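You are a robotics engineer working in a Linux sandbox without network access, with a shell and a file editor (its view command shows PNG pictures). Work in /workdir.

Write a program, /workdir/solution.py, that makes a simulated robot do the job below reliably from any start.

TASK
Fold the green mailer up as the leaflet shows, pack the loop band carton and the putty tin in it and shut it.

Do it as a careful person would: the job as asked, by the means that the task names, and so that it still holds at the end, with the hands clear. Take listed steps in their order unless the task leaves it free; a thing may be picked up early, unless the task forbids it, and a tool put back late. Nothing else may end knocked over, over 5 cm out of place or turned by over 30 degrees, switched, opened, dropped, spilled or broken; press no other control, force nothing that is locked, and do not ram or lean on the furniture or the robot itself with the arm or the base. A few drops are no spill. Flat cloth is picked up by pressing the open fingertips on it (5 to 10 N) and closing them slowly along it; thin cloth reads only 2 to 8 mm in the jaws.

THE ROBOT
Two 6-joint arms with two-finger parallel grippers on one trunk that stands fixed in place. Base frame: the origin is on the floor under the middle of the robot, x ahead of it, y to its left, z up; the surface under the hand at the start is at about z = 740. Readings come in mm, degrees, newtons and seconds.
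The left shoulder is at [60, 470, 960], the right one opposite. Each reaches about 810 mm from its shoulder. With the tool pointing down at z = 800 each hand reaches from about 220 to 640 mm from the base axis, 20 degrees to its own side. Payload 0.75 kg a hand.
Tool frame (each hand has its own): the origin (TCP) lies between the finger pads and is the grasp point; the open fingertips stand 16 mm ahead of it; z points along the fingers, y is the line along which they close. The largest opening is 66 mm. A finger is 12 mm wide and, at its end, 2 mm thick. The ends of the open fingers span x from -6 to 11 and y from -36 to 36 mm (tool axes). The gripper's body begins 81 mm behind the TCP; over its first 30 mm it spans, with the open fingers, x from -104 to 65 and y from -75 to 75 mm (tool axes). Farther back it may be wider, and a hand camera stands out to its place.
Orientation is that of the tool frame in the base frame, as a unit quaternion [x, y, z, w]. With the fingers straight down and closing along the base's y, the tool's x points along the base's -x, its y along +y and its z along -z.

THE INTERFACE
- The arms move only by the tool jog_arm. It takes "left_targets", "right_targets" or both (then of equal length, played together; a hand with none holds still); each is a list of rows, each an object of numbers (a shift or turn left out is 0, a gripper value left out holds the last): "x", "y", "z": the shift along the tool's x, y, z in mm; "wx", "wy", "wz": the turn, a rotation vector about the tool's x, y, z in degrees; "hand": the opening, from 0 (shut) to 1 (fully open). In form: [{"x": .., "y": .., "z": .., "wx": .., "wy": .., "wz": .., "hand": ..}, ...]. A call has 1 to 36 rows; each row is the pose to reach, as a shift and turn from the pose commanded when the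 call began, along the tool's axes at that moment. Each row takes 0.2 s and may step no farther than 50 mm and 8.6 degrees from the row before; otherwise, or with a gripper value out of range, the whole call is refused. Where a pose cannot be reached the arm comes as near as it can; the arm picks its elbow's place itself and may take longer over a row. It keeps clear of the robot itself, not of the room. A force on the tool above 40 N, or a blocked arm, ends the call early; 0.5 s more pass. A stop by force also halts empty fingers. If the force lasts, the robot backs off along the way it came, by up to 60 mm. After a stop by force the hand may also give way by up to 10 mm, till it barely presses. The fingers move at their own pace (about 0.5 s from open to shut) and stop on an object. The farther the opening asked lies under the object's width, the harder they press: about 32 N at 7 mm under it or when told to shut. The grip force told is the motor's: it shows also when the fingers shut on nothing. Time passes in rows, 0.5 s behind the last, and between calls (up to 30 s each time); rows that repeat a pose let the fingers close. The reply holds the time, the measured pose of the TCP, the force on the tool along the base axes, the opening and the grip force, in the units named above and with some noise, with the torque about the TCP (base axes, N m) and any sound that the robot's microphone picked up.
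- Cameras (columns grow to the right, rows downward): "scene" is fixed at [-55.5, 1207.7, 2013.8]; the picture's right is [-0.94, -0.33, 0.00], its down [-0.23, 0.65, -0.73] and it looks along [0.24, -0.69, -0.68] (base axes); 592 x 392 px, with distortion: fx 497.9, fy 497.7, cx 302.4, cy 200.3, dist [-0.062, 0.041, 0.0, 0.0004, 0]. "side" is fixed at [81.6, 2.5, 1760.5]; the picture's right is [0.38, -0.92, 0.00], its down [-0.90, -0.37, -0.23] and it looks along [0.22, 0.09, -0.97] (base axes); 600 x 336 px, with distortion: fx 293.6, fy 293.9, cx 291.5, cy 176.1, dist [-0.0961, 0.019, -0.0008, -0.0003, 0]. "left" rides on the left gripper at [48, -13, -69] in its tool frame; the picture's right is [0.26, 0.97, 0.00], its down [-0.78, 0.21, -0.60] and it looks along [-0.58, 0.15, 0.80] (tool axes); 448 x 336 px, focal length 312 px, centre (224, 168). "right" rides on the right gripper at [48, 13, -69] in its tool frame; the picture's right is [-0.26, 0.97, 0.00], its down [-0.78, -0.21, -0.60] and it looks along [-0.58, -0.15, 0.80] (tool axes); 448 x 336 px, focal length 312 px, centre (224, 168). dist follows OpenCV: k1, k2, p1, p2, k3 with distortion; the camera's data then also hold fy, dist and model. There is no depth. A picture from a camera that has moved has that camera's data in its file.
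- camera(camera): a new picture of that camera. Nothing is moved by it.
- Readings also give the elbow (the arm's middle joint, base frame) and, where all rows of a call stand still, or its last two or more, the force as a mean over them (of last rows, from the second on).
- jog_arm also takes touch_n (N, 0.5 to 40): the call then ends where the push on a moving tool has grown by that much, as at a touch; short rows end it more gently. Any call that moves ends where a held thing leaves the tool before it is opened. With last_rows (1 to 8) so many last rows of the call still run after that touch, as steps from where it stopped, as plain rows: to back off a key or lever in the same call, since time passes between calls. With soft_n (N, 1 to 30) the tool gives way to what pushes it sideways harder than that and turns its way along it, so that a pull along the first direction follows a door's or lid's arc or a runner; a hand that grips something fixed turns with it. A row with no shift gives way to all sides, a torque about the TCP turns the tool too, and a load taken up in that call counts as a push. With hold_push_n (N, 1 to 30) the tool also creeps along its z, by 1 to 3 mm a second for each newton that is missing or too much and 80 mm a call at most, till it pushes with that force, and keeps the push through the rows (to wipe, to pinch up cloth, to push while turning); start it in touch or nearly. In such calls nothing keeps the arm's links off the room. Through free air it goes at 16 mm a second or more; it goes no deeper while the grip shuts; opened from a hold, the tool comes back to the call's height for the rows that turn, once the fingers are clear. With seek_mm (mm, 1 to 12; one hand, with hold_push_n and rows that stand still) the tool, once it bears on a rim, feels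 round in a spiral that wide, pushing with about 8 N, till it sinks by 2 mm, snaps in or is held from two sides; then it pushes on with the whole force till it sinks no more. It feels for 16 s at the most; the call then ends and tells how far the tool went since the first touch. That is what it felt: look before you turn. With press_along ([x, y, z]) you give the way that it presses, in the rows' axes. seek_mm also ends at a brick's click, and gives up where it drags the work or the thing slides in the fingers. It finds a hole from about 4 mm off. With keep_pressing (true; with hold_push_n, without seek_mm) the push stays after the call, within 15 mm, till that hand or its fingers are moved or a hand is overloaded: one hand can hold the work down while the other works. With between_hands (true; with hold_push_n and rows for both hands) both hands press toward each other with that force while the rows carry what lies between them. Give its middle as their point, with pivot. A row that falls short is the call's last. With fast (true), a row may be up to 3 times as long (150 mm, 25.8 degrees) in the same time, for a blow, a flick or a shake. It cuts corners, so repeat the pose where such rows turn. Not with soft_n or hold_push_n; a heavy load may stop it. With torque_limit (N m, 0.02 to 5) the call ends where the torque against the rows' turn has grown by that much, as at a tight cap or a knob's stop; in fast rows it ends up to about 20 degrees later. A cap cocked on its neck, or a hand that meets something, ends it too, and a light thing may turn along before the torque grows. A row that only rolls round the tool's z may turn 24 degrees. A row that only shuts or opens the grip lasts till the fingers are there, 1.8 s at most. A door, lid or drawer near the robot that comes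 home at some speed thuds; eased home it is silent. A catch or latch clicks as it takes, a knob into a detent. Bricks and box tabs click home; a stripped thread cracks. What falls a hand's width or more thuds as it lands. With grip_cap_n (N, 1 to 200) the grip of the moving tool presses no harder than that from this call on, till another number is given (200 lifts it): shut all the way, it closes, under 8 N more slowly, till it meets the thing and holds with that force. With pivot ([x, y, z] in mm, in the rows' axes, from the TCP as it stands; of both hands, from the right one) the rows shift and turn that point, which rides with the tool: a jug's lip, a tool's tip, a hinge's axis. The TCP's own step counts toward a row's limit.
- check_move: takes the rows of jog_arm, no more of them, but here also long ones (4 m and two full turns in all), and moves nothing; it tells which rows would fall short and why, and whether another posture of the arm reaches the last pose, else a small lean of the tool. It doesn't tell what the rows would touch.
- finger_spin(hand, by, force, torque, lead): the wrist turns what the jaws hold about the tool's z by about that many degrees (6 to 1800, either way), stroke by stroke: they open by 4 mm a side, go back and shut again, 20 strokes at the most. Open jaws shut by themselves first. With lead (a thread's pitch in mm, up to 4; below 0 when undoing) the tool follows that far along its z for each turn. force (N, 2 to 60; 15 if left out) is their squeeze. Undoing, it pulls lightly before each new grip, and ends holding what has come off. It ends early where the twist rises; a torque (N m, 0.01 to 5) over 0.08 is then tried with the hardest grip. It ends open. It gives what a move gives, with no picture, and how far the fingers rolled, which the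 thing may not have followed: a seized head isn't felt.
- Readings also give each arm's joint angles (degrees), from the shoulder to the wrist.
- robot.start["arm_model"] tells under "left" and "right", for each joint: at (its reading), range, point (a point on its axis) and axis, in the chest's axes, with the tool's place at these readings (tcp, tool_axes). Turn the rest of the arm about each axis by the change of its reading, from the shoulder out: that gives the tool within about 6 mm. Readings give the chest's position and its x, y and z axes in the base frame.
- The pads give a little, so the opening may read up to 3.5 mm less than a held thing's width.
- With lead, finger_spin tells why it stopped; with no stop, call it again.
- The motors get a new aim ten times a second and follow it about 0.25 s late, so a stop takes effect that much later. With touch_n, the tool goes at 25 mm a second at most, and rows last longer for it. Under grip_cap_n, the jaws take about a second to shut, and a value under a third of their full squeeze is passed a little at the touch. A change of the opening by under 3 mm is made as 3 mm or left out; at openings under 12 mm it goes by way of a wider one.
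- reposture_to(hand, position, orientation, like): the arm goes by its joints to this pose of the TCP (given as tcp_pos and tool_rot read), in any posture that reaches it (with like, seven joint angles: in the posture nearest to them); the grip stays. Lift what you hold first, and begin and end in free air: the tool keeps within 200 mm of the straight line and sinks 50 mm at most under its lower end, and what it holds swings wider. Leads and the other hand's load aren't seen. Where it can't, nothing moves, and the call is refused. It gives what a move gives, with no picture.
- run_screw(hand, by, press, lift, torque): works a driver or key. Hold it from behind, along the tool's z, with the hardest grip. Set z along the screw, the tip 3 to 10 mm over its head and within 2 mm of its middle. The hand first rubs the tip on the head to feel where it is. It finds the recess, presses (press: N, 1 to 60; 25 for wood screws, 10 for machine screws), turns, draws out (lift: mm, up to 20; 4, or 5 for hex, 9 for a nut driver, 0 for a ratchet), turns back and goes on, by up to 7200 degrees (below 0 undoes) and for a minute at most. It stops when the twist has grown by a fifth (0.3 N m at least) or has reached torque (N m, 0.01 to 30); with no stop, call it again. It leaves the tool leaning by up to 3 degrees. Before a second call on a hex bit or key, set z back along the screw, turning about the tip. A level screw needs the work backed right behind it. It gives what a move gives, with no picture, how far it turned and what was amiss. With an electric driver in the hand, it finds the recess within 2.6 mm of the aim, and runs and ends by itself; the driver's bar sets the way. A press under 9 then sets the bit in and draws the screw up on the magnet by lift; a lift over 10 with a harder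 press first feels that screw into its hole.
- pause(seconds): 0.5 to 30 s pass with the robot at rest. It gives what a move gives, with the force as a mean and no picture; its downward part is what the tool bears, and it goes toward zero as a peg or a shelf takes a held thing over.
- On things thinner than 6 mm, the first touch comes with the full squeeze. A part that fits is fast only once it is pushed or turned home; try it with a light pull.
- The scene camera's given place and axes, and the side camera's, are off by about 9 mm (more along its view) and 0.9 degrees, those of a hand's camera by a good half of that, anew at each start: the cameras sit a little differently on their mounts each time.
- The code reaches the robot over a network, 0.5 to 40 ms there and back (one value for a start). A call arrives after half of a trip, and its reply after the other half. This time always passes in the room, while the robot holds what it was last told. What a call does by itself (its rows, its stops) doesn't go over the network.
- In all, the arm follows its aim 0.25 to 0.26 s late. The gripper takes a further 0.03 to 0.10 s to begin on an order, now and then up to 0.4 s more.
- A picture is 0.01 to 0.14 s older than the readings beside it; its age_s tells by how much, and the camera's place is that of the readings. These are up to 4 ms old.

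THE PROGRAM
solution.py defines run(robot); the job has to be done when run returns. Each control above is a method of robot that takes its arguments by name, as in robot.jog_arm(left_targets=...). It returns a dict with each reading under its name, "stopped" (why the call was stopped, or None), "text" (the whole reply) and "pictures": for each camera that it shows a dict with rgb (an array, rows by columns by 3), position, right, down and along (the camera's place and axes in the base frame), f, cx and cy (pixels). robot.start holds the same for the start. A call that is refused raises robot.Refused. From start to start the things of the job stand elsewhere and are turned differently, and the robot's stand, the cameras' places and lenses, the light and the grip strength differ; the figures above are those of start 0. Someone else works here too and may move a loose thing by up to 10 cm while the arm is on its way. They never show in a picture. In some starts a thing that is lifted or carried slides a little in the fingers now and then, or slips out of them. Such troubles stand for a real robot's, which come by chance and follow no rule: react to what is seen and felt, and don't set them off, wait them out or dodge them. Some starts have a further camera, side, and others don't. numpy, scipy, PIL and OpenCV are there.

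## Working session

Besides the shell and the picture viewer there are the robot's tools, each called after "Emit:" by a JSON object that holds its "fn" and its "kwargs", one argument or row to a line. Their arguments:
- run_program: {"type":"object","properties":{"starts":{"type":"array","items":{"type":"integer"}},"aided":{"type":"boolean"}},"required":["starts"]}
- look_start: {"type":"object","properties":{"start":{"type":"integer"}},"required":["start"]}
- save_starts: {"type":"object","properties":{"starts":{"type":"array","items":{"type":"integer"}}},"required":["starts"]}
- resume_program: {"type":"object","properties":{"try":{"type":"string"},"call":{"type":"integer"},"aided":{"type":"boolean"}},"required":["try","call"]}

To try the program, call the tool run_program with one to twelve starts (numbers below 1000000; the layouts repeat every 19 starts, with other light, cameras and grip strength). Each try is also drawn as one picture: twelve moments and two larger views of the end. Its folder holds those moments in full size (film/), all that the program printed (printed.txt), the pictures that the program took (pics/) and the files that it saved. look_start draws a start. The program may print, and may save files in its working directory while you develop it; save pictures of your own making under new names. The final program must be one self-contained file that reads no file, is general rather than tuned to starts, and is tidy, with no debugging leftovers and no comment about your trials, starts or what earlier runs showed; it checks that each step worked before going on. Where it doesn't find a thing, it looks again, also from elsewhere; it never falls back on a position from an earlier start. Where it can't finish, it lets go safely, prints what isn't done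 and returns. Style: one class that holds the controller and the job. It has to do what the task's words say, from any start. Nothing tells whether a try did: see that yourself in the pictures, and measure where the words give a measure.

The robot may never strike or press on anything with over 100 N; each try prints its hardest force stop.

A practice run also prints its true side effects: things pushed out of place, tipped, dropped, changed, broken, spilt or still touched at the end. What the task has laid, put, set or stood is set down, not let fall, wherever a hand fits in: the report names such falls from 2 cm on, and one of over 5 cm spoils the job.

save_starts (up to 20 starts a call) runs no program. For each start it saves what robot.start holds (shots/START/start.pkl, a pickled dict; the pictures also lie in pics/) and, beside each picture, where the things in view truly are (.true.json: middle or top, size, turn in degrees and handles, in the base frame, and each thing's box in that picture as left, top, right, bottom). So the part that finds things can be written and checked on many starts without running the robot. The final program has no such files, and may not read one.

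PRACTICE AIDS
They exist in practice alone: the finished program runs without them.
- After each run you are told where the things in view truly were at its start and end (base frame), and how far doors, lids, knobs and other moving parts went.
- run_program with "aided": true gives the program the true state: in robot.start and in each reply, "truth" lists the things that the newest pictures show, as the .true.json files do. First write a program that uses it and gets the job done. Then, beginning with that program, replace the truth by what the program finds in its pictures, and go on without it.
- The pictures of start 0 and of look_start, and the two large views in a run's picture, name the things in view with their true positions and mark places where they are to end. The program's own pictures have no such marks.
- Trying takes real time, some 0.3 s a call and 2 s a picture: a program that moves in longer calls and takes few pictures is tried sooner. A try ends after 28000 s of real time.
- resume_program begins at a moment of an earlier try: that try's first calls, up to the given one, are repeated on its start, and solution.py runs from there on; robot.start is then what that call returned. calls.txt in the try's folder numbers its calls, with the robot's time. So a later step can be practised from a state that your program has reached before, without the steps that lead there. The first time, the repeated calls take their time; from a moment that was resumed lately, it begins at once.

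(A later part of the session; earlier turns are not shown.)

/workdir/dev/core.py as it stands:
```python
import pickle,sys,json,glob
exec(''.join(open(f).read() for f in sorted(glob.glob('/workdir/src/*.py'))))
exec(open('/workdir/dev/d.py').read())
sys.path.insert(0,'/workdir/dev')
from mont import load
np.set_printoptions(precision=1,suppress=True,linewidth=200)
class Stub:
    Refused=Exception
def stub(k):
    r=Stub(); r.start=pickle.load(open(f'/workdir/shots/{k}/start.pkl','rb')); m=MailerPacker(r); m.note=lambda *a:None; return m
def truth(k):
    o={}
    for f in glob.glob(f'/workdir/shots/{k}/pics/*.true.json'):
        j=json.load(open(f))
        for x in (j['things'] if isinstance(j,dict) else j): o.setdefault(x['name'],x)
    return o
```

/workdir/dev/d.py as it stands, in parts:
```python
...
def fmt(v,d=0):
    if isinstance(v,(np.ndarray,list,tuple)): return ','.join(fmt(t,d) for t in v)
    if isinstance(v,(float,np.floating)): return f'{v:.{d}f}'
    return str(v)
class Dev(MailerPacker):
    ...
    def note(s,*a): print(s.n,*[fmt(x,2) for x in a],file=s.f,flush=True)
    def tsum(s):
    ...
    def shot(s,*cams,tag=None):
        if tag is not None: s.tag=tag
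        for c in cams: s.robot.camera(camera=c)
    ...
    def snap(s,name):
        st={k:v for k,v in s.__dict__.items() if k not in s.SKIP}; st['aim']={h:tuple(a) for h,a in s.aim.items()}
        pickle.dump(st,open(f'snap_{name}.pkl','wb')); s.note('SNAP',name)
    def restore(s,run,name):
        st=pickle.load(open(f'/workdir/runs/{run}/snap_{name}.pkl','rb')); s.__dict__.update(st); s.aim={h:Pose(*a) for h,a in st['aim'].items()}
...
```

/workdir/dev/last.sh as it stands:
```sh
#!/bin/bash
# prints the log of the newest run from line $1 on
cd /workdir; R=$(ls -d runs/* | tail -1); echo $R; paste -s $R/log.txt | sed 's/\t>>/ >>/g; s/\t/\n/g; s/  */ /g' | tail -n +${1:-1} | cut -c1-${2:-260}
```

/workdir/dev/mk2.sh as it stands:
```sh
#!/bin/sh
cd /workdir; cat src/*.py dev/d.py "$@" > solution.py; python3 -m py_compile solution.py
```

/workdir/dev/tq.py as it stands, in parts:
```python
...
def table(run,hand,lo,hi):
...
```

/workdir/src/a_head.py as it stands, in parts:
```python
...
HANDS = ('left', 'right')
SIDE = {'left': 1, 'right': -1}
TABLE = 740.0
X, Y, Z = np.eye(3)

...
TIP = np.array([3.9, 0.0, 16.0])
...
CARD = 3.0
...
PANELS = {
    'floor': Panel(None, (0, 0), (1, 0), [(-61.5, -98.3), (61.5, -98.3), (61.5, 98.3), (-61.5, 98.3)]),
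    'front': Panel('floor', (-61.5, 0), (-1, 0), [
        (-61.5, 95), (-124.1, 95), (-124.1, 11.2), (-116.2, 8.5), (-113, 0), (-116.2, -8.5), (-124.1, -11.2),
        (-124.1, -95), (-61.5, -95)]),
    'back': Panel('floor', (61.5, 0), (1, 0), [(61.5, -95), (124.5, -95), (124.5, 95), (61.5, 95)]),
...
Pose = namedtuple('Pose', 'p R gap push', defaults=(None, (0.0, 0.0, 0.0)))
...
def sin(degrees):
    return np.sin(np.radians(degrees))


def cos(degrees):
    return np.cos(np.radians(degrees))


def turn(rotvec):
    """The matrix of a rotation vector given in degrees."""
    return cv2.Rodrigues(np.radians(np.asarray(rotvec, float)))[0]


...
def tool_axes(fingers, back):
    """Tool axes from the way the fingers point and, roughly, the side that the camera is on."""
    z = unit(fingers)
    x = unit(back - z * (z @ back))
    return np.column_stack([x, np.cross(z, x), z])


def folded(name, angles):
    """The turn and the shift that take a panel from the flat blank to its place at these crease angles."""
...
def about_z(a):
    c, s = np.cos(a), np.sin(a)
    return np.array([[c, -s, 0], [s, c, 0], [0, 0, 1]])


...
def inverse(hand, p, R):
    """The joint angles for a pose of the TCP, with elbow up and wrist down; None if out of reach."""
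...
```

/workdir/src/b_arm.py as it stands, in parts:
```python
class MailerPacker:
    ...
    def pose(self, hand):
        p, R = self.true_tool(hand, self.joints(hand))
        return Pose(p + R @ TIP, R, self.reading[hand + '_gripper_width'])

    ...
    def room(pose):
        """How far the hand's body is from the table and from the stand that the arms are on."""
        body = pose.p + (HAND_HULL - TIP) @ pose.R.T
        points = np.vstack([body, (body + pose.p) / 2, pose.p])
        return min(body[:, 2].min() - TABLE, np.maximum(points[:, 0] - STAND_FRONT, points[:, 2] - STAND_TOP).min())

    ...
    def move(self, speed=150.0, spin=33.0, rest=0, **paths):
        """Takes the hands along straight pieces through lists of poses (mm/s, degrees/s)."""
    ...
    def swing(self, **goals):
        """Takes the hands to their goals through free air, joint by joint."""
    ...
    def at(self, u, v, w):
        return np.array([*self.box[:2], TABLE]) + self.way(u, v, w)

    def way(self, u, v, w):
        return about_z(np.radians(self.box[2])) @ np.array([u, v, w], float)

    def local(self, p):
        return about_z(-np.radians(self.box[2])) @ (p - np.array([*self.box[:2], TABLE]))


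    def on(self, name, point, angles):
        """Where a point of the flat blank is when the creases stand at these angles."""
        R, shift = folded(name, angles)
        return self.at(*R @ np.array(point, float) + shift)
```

```bash
cd /workdir && bash dev/last.sh | sed 's/90 7 //'; python3 dev/mont.py 26 cam=scene c=2 s=2 crop=200,100,460,330
```

```text
runs/026_start16
85 l 76,91,97 e 14.3,16.0,-11.0 F 16,-1,-17 g11 @299,-2,744 y10 t1 BW:71.2 L:-37.6 LLW:24 RFE:1.3 ROW:1.4
86 l 152,169,30 e -8.6,-62.3,13.1 F -2,4,1 g5 stopped in row 14 (left hand): the held thing left the tool; @309,-7,741 y7 t0 BW:31.3 L:-19.3 LLW:26.5 RFE:1.3
87 cam side @309,-7,741 y7 t0 BW:31.3 L:-19.3 LLW:26.5 RFE:1.3
88 cam left @309,-7,741 y7 t0 BW:31.3 L:-19.3 LLW:26.5 RFE:1.3
89 l 123,82,19 e 17.2,29.7,25.0 F -9,5,5 g4 stopped in row 2 (left hand): the held thing left the tool; @308,-6,742 y9 t0 BW:31.4 L:-18.8 LLW:28.8 RFE:1.2
90 l 112,82,40 e 10.0,0.4,5.4 F 12,-5,-11 g2 @299,-42,742 y11 t0 BW:34.7 L:-26.3 LLW:36
91 l 96,82,55 e 13.1,2.2,1.8 F 13,-6,-14 g2 @297,-41,742 y12 t0 BW:46.7 L:-36.5 LLW:36.5
92 l 76,82,63 e 16.6,6.2,1.9 F 15,-5,-14 g2 @293,-40,742 y15 t0 BW:56.3 L:-43.4 LLW:36.3
93 l 54,82,65 e 22.1,8.4,3.6 F 14,-2,-11 g2 @287,-42,742 y18 t0 BW:60.5 L:-46.7 LLW:35.5
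94 l 38,82,61 e 23.5,6.7,6.4 F 13,-3,-11 g2 @277,-50,742 y21 t0 BW:58.4 L:-44.3 LLW:34.7
95 cam left @277,-50,742 y21 t0 BW:58.4 L:-44.3 LLW:34.7
96 cam side @277,-50,742 y21 t0 BW:58.4 L:-44.3 LLW:34.7
97 r 11,11,14 e -8.9,12.0,12.3 F 2,6,-8 g0 @265,-59,750 y23 t4 BW:44 L:-30.6 LLW:30.5
98 r 0,-200,60 e 1.6,6.9,8.0 F 7,3,-7 g0 @247,-67,753 y22 t5 BW:36.5 L:-23.3 LLW:28.7 LOW:-1.3 RFE:2.3 RIW:0.9 ROW:3.1 RWT:1.1
99 l 23,82,52 e 16.2,0.3,10.3 F 3,1,3 g2 @244,-65,751 y23 t4 BW:39.3 L:-23.8 LLW:30.2 LOW:-1.4 RFE:1.3 RIW:0.9 ROW:2.8 RWT:1.1
100 l 8,82,36 e 27.6,2.1,14.9 F 10,-0,6 g2 @243,-66,748 y23 t6 BW:44.4 L:-24.3 LLW:33.2 LOW:1.1 RFE:1.3 RIW:0.9 ROW:1 RWT:1.1
101 l 3,82,27 e 36.0,3.1,18.9 F 13,1,9 g2 @242,-66,748 y23 t6 BW:38.6 L:-20.1 LLW:32.7 LOW:1.2 RFE:1.3 RIW:0.9 ROW:1 RWT:1.1
102 cam left @242,-66,748 y23 t6 BW:38.6 L:-20.1 LLW:32.7 LOW:1.2 RFE:1.3 RIW:0.9 ROW:1 RWT:1.1
103 cam side @242,-66,748 y23 t6 BW:38.5 L:-20.1 LLW:32.7 LOW:1.2 RFE:1.3 RIW:0.9 ROW:1 RWT:1.1
104 cam scene @242,-66,748 y23 t6 BW:38.5 L:-20.1 LLW:32.7 LOW:1.2 RFE:1.3 RIW:0.9 ROW:1 RWT:1.1
106 l 87,170,60 e 5.5,-5.6,7.3 F 9,-5,-8 g2 @286,24,754 y21 t5 BW:33.9 L:-21.1 LLW:28.8 LOW:-2.1 RFE:1.7 RIW:0.9 ROW:3 RWT:1.2
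107 cam left @286,24,754 y21 t5 BW:33.9 L:-21.1 LLW:28.8 LOW:-2.1 RFE:1.6 RIW:0.9 ROW:3 RWT:1.2
108 cam side @286,24,754 y21 t6 BW:33.9 L:-21.1 LLW:28.8 LOW:-2.1 LWT:-0.7 RFE:1.6 RIW:0.9 ROW:3 RWT:1.2
109 cam scene @286,24,754 y21 t6 BW:33.9 L:-21.1 LLW:28.8 LOW:-2.1 LWT:-0.7 RFE:1.6 RIW:0.9 ROW:3 RWT:1.2
109 SNAP back
(460, 1040, 3)
```

View /workdir/dev/a.png

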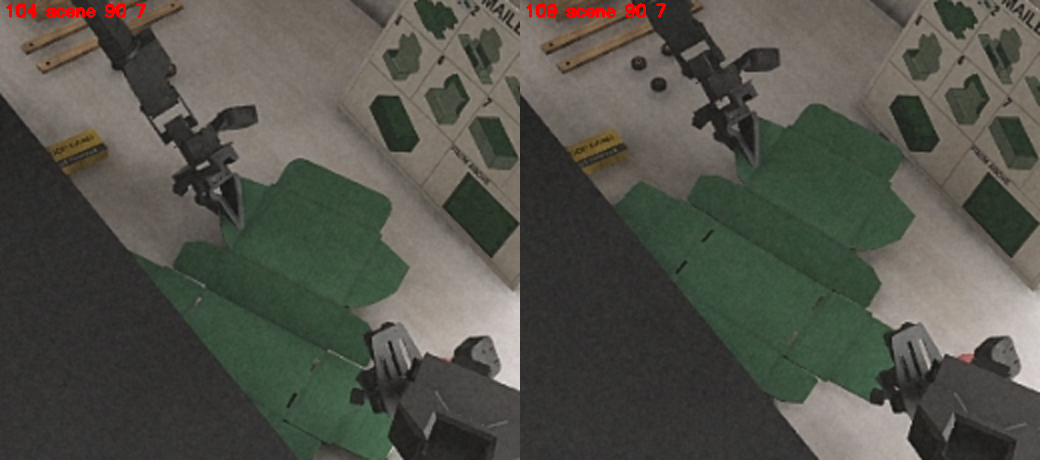

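```bash
cd /workdir
cat > src/d_fold.py <<'E'

    # ---------------------------------------------------------------- ways to hold and to fold

    def finger(self, hand, point, slope, heading=0.0, gap=0.0, push=(0, 0, 0)):
        """The pose with the lower fingertip at a point of the mailer's frame.

        The hand comes from its own side, sloping down, turned toward the lid by heading.
        """
        level = self.way(sin(heading), -SIDE[hand] * cos(heading), 0)
        fingers, upward = cos(slope) * level - sin(slope) * Z, sin(slope) * level + cos(slope) * Z
        R = tool_axes(fingers, SIDE[hand] * np.cross(Z, -level))
        return Pose(self.at(*point) + upward * gap / 2, R, gap, self.way(*push))

    def carried(self, pose, name, before, after):
        """The pose that a hand takes when the panel that it holds goes from one set of angles to another."""
        (R0, shift0), (R1, shift1) = folded(name, before), folded(name, after)
        frame = about_z(np.radians(self.box[2]))
        return pose._replace(p=self.at(*R1 @ R0.T @ (self.local(pose.p) - shift0) + shift1),
                             R=frame @ R1 @ R0.T @ frame.T @ pose.R)

    def hold_down(self, hand, spot, slope=55, heading=20, force=12):
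        """Presses the closed fingers on a spot of the card."""
        u, v, w = spot
        self.move(**{hand: self.finger(hand, (u, v, w + 8), slope, heading)}, speed=100)
        self.move(**{hand: [self.finger(hand, (u, v, w + 1), slope, heading, push=(0, 0, -f)) for f in (0, force)]},
                  speed=25, rest=1)

    def let_up(self, hand, height=25):
        """Takes the push off a finger before lifting it, so that it drags nothing along."""
        aim = self.aim[hand]
        free = aim._replace(p=np.append(self.pose(hand).p[:2], aim.p[2]), push=(0, 0, 0))
        self.aim[hand] = free._replace(push=(0, 0, aim.push[2]))
        self.move(**{hand: [self.aim[hand], free, free, free._replace(p=free.p + height * Z)]}, speed=80)

    def pry(self, hand, edge, heading, radius, spot):
        """Lifts a flat panel's edge by friction, far enough for its crease to keep it off the table.

        An upright finger stands beside the edge, and the other hand slides the blank against it.
        """
        helper = OTHER[hand]
        inward = np.array([sin(heading), -SIDE[hand] * cos(heading), 0])
        stand = np.array([*edge, 0]) - 4 * inward

        def lifter(angle, force, up=0.0, down=0.0):
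            tip = stand + radius * ((1 - cos(angle)) * inward + sin(angle) * Z) + up * Z
            return self.finger(hand, tip, 88, heading, 40, force * (cos(angle / 2) * inward - sin(angle / 2) * Z) - down * Z)

        self.swing(**{hand: lifter(0, 0, 80), helper: self.finger(helper, (*spot, 90), 55, 20)})
        self.move(**{hand: lifter(0, 0, 8), helper: self.finger(helper, (*spot, 20), 55, 20)}, speed=100)
        self.move(**{hand: [lifter(0, 0, 1), lifter(0, 0, 1, 3)]}, speed=20, rest=1)
        self.hold_down(helper, (*spot, CARD))
        held = self.aim[helper]
        shoved = held._replace(p=held.p - self.way(*4 * inward), push=held.push - self.way(*6 * inward))
        self.move(**{helper: shoved}, speed=5, rest=2)
        self.move(**{hand: [lifter(0, 7, 1, 2)] * 2})
        for angle in (3, 10, 20, 30, 40):
            self.move(**{hand: lifter(angle, 7 - angle / 20)}, speed=40)
        self.move(**{hand: lifter(40, 0), helper: shoved._replace(push=held.push)}, rest=1)
        self.move(**{hand: self.aim[hand]._replace(p=self.aim[hand].p - self.way(*25 * inward))})
        self.box[:2] -= self.way(*4 * inward)[:2]

    def under(self, name, edge, angles, face, depth):
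        """Where a fingertip is when a panel's edge bears on the finger, depth away from the tip.

        face is how steep that side of the finger is; a steeper panel bears on the tip itself.
        """
        R, shift = folded(name, angles)
        outward = np.array([*PANELS[name].outward, 0.0])
        along = R @ outward
        if along @ outward > cos(face) and along[2] >= -0.5:
            along = cos(face) * outward + sin(face) * Z
        return R @ np.array([*edge, 0.0]) + shift - depth * along
E
python3 - <<'E'
s=open('/workdir/src/a_head.py').read()
s=s.replace("SIDE = {'left': 1, 'right': -1}\n","SIDE = {'left': 1, 'right': -1}\nOTHER = {'left': 'right', 'right': 'left'}\n")
open('/workdir/src/a_head.py','w').write(s)
E
cat > dev/h.py <<'E'
def sync(d):
    d.note('sync',d.tbox-d.box); d.box=d.tbox.copy()
def wait(d,s): d.reading=d.robot.pause(seconds=s); d.note('waited',d.tsum())
E
cat > dev/e17.py <<'E'
def main(d):
    d.restore('012_start16','cal'); d.loud=True; d.shot('side')
    d.pry('left',(198,140.7),0,55,(198,-40))
    d.let_up('right'); d.shot('left','side'); sync(d); d.snap('wing')
    d.move(right=d.finger('right',(-15,-20,30),55,20)); d.hold_down('right',(-15,-20,3))
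    a=d.angles['LLW']
    def P(t,gap=40,D=12,F=0,out=0): return d.finger('left',d.under('left wing',(198,140.7),{'left wing':t},50,D)+[0,out,0],55,0,gap,(0,-F,0))
    d.move(left=[P(25,out=25),P(a,out=12)],speed=80); d.move(left=P(a),speed=30)
    for t in (25,40,55): d.move(left=P(t,D=12+(t-25)*.2),speed=40)
    d.move(left=P(55,0,18),speed=30,rest=3)
    d.shot('left','side')
    g=d.aim['left']; g=d.finger('left',d.local(d.on('left wing',(198,140.7-18,1.5),{'left wing':55})),55,0,0)
    def C(b,l): return d.carried(g,'left wing',{'left wing':55},{'left wing':55,'back':b,'lid':l})
    for b,l in ((10,0),(30,-5),(60,-20),(90,-35),(120,-55),(145,-70)):
        d.move(left=C(b,l),speed=60,spin=25)
    d.shot('scene','side'); wait(d,15)
    for b,l in ((120,-45),(100,-25),(88,-10)): d.move(left=C(b,l),speed=60,spin=25)
    d.move(left=C(88,-20)._replace(gap=50),rest=3)
    a=d.aim['left']; d.move(left=a._replace(p=a.p-a.R[:,2]*50))
    d.shot('scene','side'); d.snap('back')
E
sh dev/mk2.sh dev/h.py dev/e17.py
```

```text
(no output)
```

Emit:
{"fn": "resume_program", "kwargs": {
  "try": "012_start16",
  "call": 39,
  "aided": true
}}

```text
start 16: the program ran to its end; ended at 90 s after 32 calls; force stops 1, the hardest at 40 N; side effects: pack box is still touched; picture: runs/027_start16/film.png
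truly, at the start (base frame, mm): green mailer middle [311.0, -11.0, 741.0], turned -88.0 degrees; loop band carton middle [234.0, 358.0, 749.0], turned -5.0 degrees; green mailer inside top [315.0, -11.0, 743.0], turned -88.0 degrees; putty tin middle [430.0, -255.0, 749.0], turned 87.0 degrees; green mailer right outer wall middle [314.0, -141.0, 741.0], turned to 0.0 degrees (shut 90.0, open 0.0); green mailer right back ear middle [406.0, -131.0, 741.0], turned to 0.0 degrees (shut 90.0, open 0.0); green mailer right wall top middle [315.0, -176.0, 741.0], turned to 0.0 degrees (shut 90.0, open 0.0); green mailer back wall middle [404.0, -8.0, 741.0], turned to -0.0 degrees (shut 90.0, open 0.0); green mailer right inner wall middle [316.0, -210.0, 741.0], turned to 0.0 degrees (shut 90.0, open 0.0); green mailer right front ear middle [222.0, -136.0, 741.0], turned to -0.0 degrees (shut 90.0, open 0.0); green mailer front wall middle [218.0, -13.0, 741.0], turned to 0.0 degrees (shut 90.0, open 0.0); green mailer left outer wall middle [307.0, 119.0, 741.0], turned to 0.0 degrees (shut 90.0, open 0.0); green mailer left wall top middle [306.0, 154.0, 741.0], turned to 0.0 degrees (shut 90.0, open 0.0); green mailer left back ear middle [399.0, 114.0, 741.0], turned to 0.0 degrees (shut 90.0, open 0.0); green mailer left inner wall middle [305.0, 188.0, 741.0], turned to 0.0 degrees (shut 90.0, open 0.0); green mailer right lid wing middle [499.0, -116.0, 741.0], turned to 0.0 degrees (shut 90.0, open 0.0)
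truly, at the end (base frame, mm): green mailer middle [312.0, -9.0, 741.0], turned -88.0 degrees; loop band carton middle [234.0, 358.0, 749.0], turned -5.0 degrees; green mailer inside top [316.0, -9.0, 743.0], turned -88.0 degrees; putty tin middle [430.0, -255.0, 749.0], turned 87.0 degrees; green mailer front wall middle [219.0, -12.0, 742.0], turned to 0.0 degrees (shut 90.0, open 0.0); green mailer right outer wall middle [315.0, -139.0, 742.0], turned to 0.0 degrees (shut 90.0, open 0.0); green mailer right front ear middle [223.0, -134.0, 742.0], turned to 0.0 degrees (shut 90.0, open 0.0); green mailer back wall middle [405.0, -7.0, 742.0], turned to 0.0 degrees (shut 90.0, open 0.0); green mailer right wall top middle [316.0, -174.0, 742.0], turned to -0.0 degrees (shut 90.0, open 0.0); green mailer right back ear middle [407.0, -129.0, 742.0], turned to 0.1 degrees (shut 90.0, open 0.0); green mailer left back ear middle [400.0, 116.0, 742.0], turned to 0.0 degrees (shut 90.0, open 0.0); green mailer left lid wing middle [494.0, 107.0, 742.0], turned to 0.4 degrees (shut 90.0, open 0.0); green mailer left outer wall middle [308.0, 121.0, 742.0], turned to 0.0 degrees (shut 90.0, open 0.0); green mailer right inner wall middle [317.0, -208.0, 742.0], turned to -0.0 degrees (shut 90.0, open 0.0); green mailer left front ear middle [216.0, 110.0, 742.0], turned to 0.0 degrees (shut 90.0, open 0.0); green mailer lid middle [496.0, -4.0, 741.0], turned to -0.0 degrees (shut 90.0, open 0.0)
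truly, parts that move: green mailer right outer wall turns from 90 (shut) to 0 (open) degrees: 0 at the start, 0 to 0 on the way, 0 at the end; green mailer right back ear turns from 90 (shut) to 0 (open) degrees: 0 at the start, 0 to 0.1 on the way, 0.1 at the end; green mailer right wall top turns from 90 (shut) to 0 (open) degrees: 0 at the start, 0 to 0 on the way, -0 at the end; green mailer back wall turns from 90 (shut) to 0 (open) degrees: -0 at the start, -0 to -0 on the way, 0 at the end; green mailer right inner wall turns from 90 (shut) to 0 (open) degrees: 0 at the start, 0 to 0 on the way, -0 at the end; green mailer right front ear turns from 90 (shut) to 0 (open) degrees: -0 at the start, -0 to -0 on the way, 0 at the end; green mailer front wall turns from 90 (shut) to 0 (open) degrees: 0 at the start, 0 to 0 on the way, 0 at the end; green mailer left outer wall turns from 90 (shut) to 0 (open) degrees: 0 at the start, 0 to 0 on the way, 0 at the end
```

```bash
cd /workdir && bash dev/last.sh; python3 dev/mont.py 27 cam=scene c=2 s=2 crop=200,100,460,330
```

```text
runs/027_start16
40 cam side @311,-11,741 y2 t0
41 l 198,125,81 e -0.6,-1.4,-1.1 F -17,13,0 g40 | r 198,-40,90 e 0.1,-0.4,-0.1 F -10,-7,3 g0 @311,-11,741 y2 t0
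42 l 198,125,9 e 0.2,-2.0,0.8 F -0,0,4 g40 | r 198,-40,20 e -0.5,-0.4,-2.0 F -9,-7,5 g0 @311,-11,741 y2 t0
43 l 198,125,2 e 0.4,-2.1,0.9 F -2,1,9 g40 @311,-11,742 y2 t0
44 r 198,-40,11 e 0.8,0.3,-0.5 F -10,-7,6 g0 @311,-11,742 y2 t0
45 r 198,-40,4 e 1.4,0.3,-0.6 F 5,2,13 g0 @311,-11,742 y2 t0
46 r 198,-36,4 e 2.1,-2.0,-0.9 F -9,-13,16 g0 @311,-11,742 y2 t0
47 l 198,125,2 e 0.4,-2.2,0.9 F -3,10,7 g39 @311,-11,742 y2 t0
48 l 198,125,4 e -1.6,-3.6,-0.8 F 3,3,-3 g40 @311,-11,742 y2 t0
49 l 198,124,10 e -2.7,-3.6,-1.8 F 4,2,-8 g41 @311,-11,742 y2 t0 LLW:6.2
50 l 198,121,20 e -14.4,-19.8,1.9 F -1,-1,-7 g40 @311,-10,742 y2 t0
51 l 198,117,28 e -11.4,-17.1,4.3 F -2,3,-5 g40 @311,-10,742 y2 t0
52 l 198,112,36 e -9.8,-13.4,1.2 F -15,14,2 g40 @311,-10,742 y2 t0
53 l 198,112,36 e -0.2,-1.0,-0.7 F -11,9,2 g40 | r 198,-36,4 e 1.9,-0.7,-0.5 F 4,3,13 g0 @311,-10,742 y2 t0
54 l 198,137,36 e 2.3,-0.3,2.7 F 17,-13,-4 g40 @311,-10,742 y2 t0
55 r 200,-41,29 e 0.8,1.3,-0.1 F 13,9,-8 g0 @311,-10,742 y2 t0
56 cam left @311,-10,742 y2 t0
57 cam side @311,-10,742 y2 t0
57 sync -4.19,-7.55,0.36
57 SNAP wing
58 r -15,-20,30 e 0.6,2.1,0.7 F 6,7,-8 g0 @311,-10,742 y2 t0
59 r -15,-20,11 e -0.0,0.9,0.8 F -4,-5,6 g0 @311,-10,742 y2 t0
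60 r -15,-20,4 e 0.8,1.9,-0.6 F -3,-4,14 g0 @311,-10,741 y2 t0
61 l 198,129,2 e 4.8,2.5,10.8 F -19,14,20 g40 @311,-10,741 y2 t0
62 l 198,117,2 e 7.4,12.7,11.4 F 2,-0,-1 g40 stopped in row 2 (left hand): the force on the tool passed i @311,-10,741 y2 t0
63 l 198,112,25 e 4.1,-2.6,9.5 F -0,-1,-8 g40 @311,-9,741 y2 t0
64 l 198,103,35 e 3.5,-2.6,11.0 F 1,-1,-8 g40 @311,-9,741 y2 t0
65 l 198,92,41 e 3.5,-2.8,13.7 F -11,6,1 g40 @312,-9,741 y2 t0
66 l 198,109,30 e 5.4,-3.2,14.1 F 9,-6,-2 g0 @312,-9,741 y2 t0
67 cam left @312,-9,741 y2 t0
68 cam side @312,-9,741 y2 t0
69 l 191,108,54 e 4.7,-3.5,13.4 F 13,-8,-6 g0 @312,-9,741 y2 t0
70 l 170,108,90 e 3.2,-4.0,11.6 F 11,-7,-6 g0 @312,-9,741 y2 t0
71 l 131,108,126 e 2.3,-4.0,10.8 F 8,-7,-5 g0 @312,-9,741 y2 t0
71 Traceback (most recent call last):
 File "solution.py", line 715, in run
 try: main(d)
 ~~~~^^^
 File "solution.py", line 735, in main
 d.move(left=C(b,l),speed=60,spin=25)
 ~~~~~~^^^^^^^^^^^^^^^^^^^^^^^^^^^^^^
 File "solution.py", line 344, in move
 plan[hand] = self.motor_rows(hand, rows[hand] + rows[hand][-1:] * rest)
 ~~~~~~~~~~~~~~~^^^^^^^^^^^^^^^^^^^^^^^^^^^^^^^^^^^^^^^^^^^
 File "solution.py", line 358, in motor_rows
 raise Failed(f'the {hand} hand cannot reach {np.round(pose.p).tolist()}')
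<run_path>.Failed: the left hand cannot reach [397.0, 101.0, 878.0]
Traceback (most recent call last):
  File "/workdir/dev/mont.py", line 29, in <module>
    H=max(i.shape[0] for i in ims); W=max(i.shape[1] for i in ims); cols=min(cols,len(ims))
ValueError: max() iterable argument is empty
```

```bash
cd /workdir
cat > dev/t3.py <<'E'
exec(open('/workdir/dev/core.py').read())
d=stub(16); d.box=np.array([315,0,0.])
def J(hand,pose):
    q=inverse(hand,pose.p-pose.R@TIP,pose.R); return None if q is None else np.degrees(q).round()
for flip in (0,1):
  for s in (55,):
    g=d.finger('left',d.local(d.on('left wing',(198,140.7-18,1.5),{'left wing':s})),s,0,0)
    if flip: g=g._replace(R=g.R@np.diag([-1,-1,1]))
    for b,l in ((0,0),(30,-5),(60,-20),(90,-35),(120,-55),(145,-70),(88,0)):
        p=d.carried(g,'left wing',{'left wing':s},{'left wing':s,'back':b,'lid':l}); print(flip,s,b,l,J('left',p),round(d.room(p)))
E
python3 dev/t3.py
```

```text
0 55 0 0 [28. 49. 75. 43. 48.  0.] 67
0 55 30 -5 [ 34.  30. 101.  61.  19. -28.] 98
0 55 60 -20 [  41.   20.  117.  146.    9. -116.] 114
0 55 90 -35 [  51.   15.  130. -160.   29. -171.] 81
0 55 120 -55 [  61.   18.  138. -150.   48. -178.] 38
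0 55 145 -70 [  70.   27.  141. -144.   68. -179.] 0
0 55 88 0 [  64.   32.  137. -150.   79.  176.] 15
1 55 0 0 [ 28.  48.  77.  44.  47. 179.] 67
1 55 30 -5 [ 35.  30. 103.  64.  18. 150.] 78
1 55 60 -20 [ 42.  20. 118. 153.  10.  57.] 84
1 55 90 -35 [  52.   16.  131. -160.   30.   10.] 42
1 55 120 -55 [  62.   19.  138. -150.   50.    3.] 4
1 55 145 -70 [  71.   29.  140. -144.   69.    2.] -29
1 55 88 0 [  64.   33.  137. -150.   80.   -4.] 7
```

```bash
cd /workdir && cat > dev/t3.py <<'E'
exec(open('/workdir/dev/core.py').read())
d=stub(16)
def J(hand,pose):
    q=inverse(hand,pose.p-pose.R@TIP,pose.R); return None if q is None else np.degrees(q).round()
for x in (315,):
 d.box=np.array([x,0,0.])
 for s in (55,70,85):
  for tau in (0,20):
    g=d.finger('left',d.local(d.on('left wing',(198,140.7-18,1.5),{'left wing':s})),s,0,0)
    g=g._replace(R=g.R@turn(tau*Y)); print(s,tau,g.R[:,2].round(2))
    o=[]
    for b,l in ((0,0),(60,-35),(100,-60),(145,-100),(145,-85),(88,-25)):
        p=d.carried(g,'left wing',{'left wing':s},{'left wing':s,'back':b,'lid':l}); q=J('left',p); o.append(f"{b},{l}: {'-' if q is None else fmt(q[2:])} r{d.room(p):.0f}")
    print('   ',' | '.join(o))
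E
python3 dev/t3.py
```

```text
55 0 [ 0.  -0.6 -0.8]
    0,0: 75,43,48,0 r67 | 60,-35: 106,57,18,-22 r121 | 100,-60: 124,172,10,-139 r103 | 145,-100: 133,-161,24,-162 r59 | 145,-85: 138,-150,46,-174 r29 | 88,-25: 133,-156,41,-176 r60
55 20 [-0.3 -0.5 -0.8]
    0,0: 41,40,81,9 r32 | 60,-35: 87,37,48,-5 r147 | 100,-60: 110,38,25,-10 r126 | 145,-100: 122,52,11,-21 r93 | 145,-85: 131,-148,11,177 r67 | 88,-25: 124,-151,6,174 r88
70 0 [ 0.  -0.3 -0.9]
    0,0: 63,20,56,23 r100 | 60,-35: 97,-3,26,41 r151 | 100,-60: 115,-67,18,106 r104 | 145,-100: 124,-96,26,141 r58 | 145,-85: 129,-111,45,159 r28 | 88,-25: 125,-116,42,154 r61
70 20 [-0.3 -0.3 -0.9]
    0,0: - r60 | 60,-35: 79,15,54,22 r179 | 100,-60: 102,-1,33,38 r126 | 145,-100: 114,-19,22,60 r93 | 145,-85: 123,-74,24,115 r64 | 88,-25: 117,-70,23,104 r88
85 0 [ 0.  -0.1 -1. ]
    0,0: 43,4,74,37 r127 | 60,-35: 84,-21,46,61 r173 | 100,-60: 103,-52,41,95 r100 | 145,-100: 111,-66,43,116 r61 | 145,-85: 116,-84,55,137 r31 | 88,-25: 112,-88,54,133 r59
85 20 [-0.3 -0.1 -0.9]
    0,0: - r84 | 60,-35: 65,0,68,41 r204 | 100,-60: 90,-17,50,60 r130 | 145,-100: 102,-28,43,77 r85 | 145,-85: 111,-56,43,106 r56 | 88,-25: 106,-57,43,100 r89
```

```bash
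cd /workdir && ls && ls src dev && wc -l src/*.py dev/*.py
```

```text
__pycache__
dev
pics
runs
shots
solution.py
src
start0
dev:
a.png
all_scene.png
all_side.png
b.png
common.py
core.py
d.py
e1.py
e10.py
e11.py
e12.py
e13.py
e14.py
e15.py
e16.py
e17.py
e2.py
e3.py
e4.py
e5.py
e6.py
e7.py
e8.py
e9.py
fing1.py
fing2.py
fit1.py
fit10.py
fit2.py
fit3.py
fit4.py
fit5.py
fit6.py
fit7.py
fit8.py
fit9.py
flat.pkl
flat2.pkl
free_left.png
free_right.png
geo1.py
h.py
half.npy
kin.py
last.sh
lib.py
mk.sh
mk2.sh
mont.py
mosaic.png
mounts.pkl
plat.py
poses.pkl
rect.py
t1.py
t2.py
t3.py
tq.py
tq2.py
vis0.py

src:
a_head.py
b_arm.py
c_calib.py
d_fold.py
   225 src/a_head.py
   186 src/b_arm.py
   172 src/c_calib.py
    72 src/d_fold.py
     5 dev/common.py
    16 dev/core.py
    62 dev/d.py
    19 dev/e1.py
    14 dev/e10.py
    23 dev/e11.py
    24 dev/e12.py
    38 dev/e13.py
    12 dev/e14.py
    35 dev/e15.py
    18 dev/e16.py
    20 dev/e17.py
    21 dev/e2.py
    21 dev/e3.py
    34 dev/e4.py
    41 dev/e5.py
    14 dev/e6.py
    26 dev/e7.py
    32 dev/e8.py
    31 dev/e9.py
    14 dev/fing1.py
    29 dev/fing2.py
    25 dev/fit1.py
     6 dev/fit10.py
    30 dev/fit2.py
    39 dev/fit3.py
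    38 dev/fit4.py
    42 dev/fit5.py
    34 dev/fit6.py
    24 dev/fit7.py
    45 dev/fit8.py
    19 dev/fit9.py
    17 dev/geo1.py
     3 dev/h.py
    28 dev/kin.py
   109 dev/lib.py
    32 dev/mont.py
    25 dev/plat.py
    17 dev/rect.py
    18 dev/t1.py
    12 dev/t2.py
    14 dev/t3.py
    13 dev/tq.py
    21 dev/tq2.py
    58 dev/vis0.py
  1873 total
```

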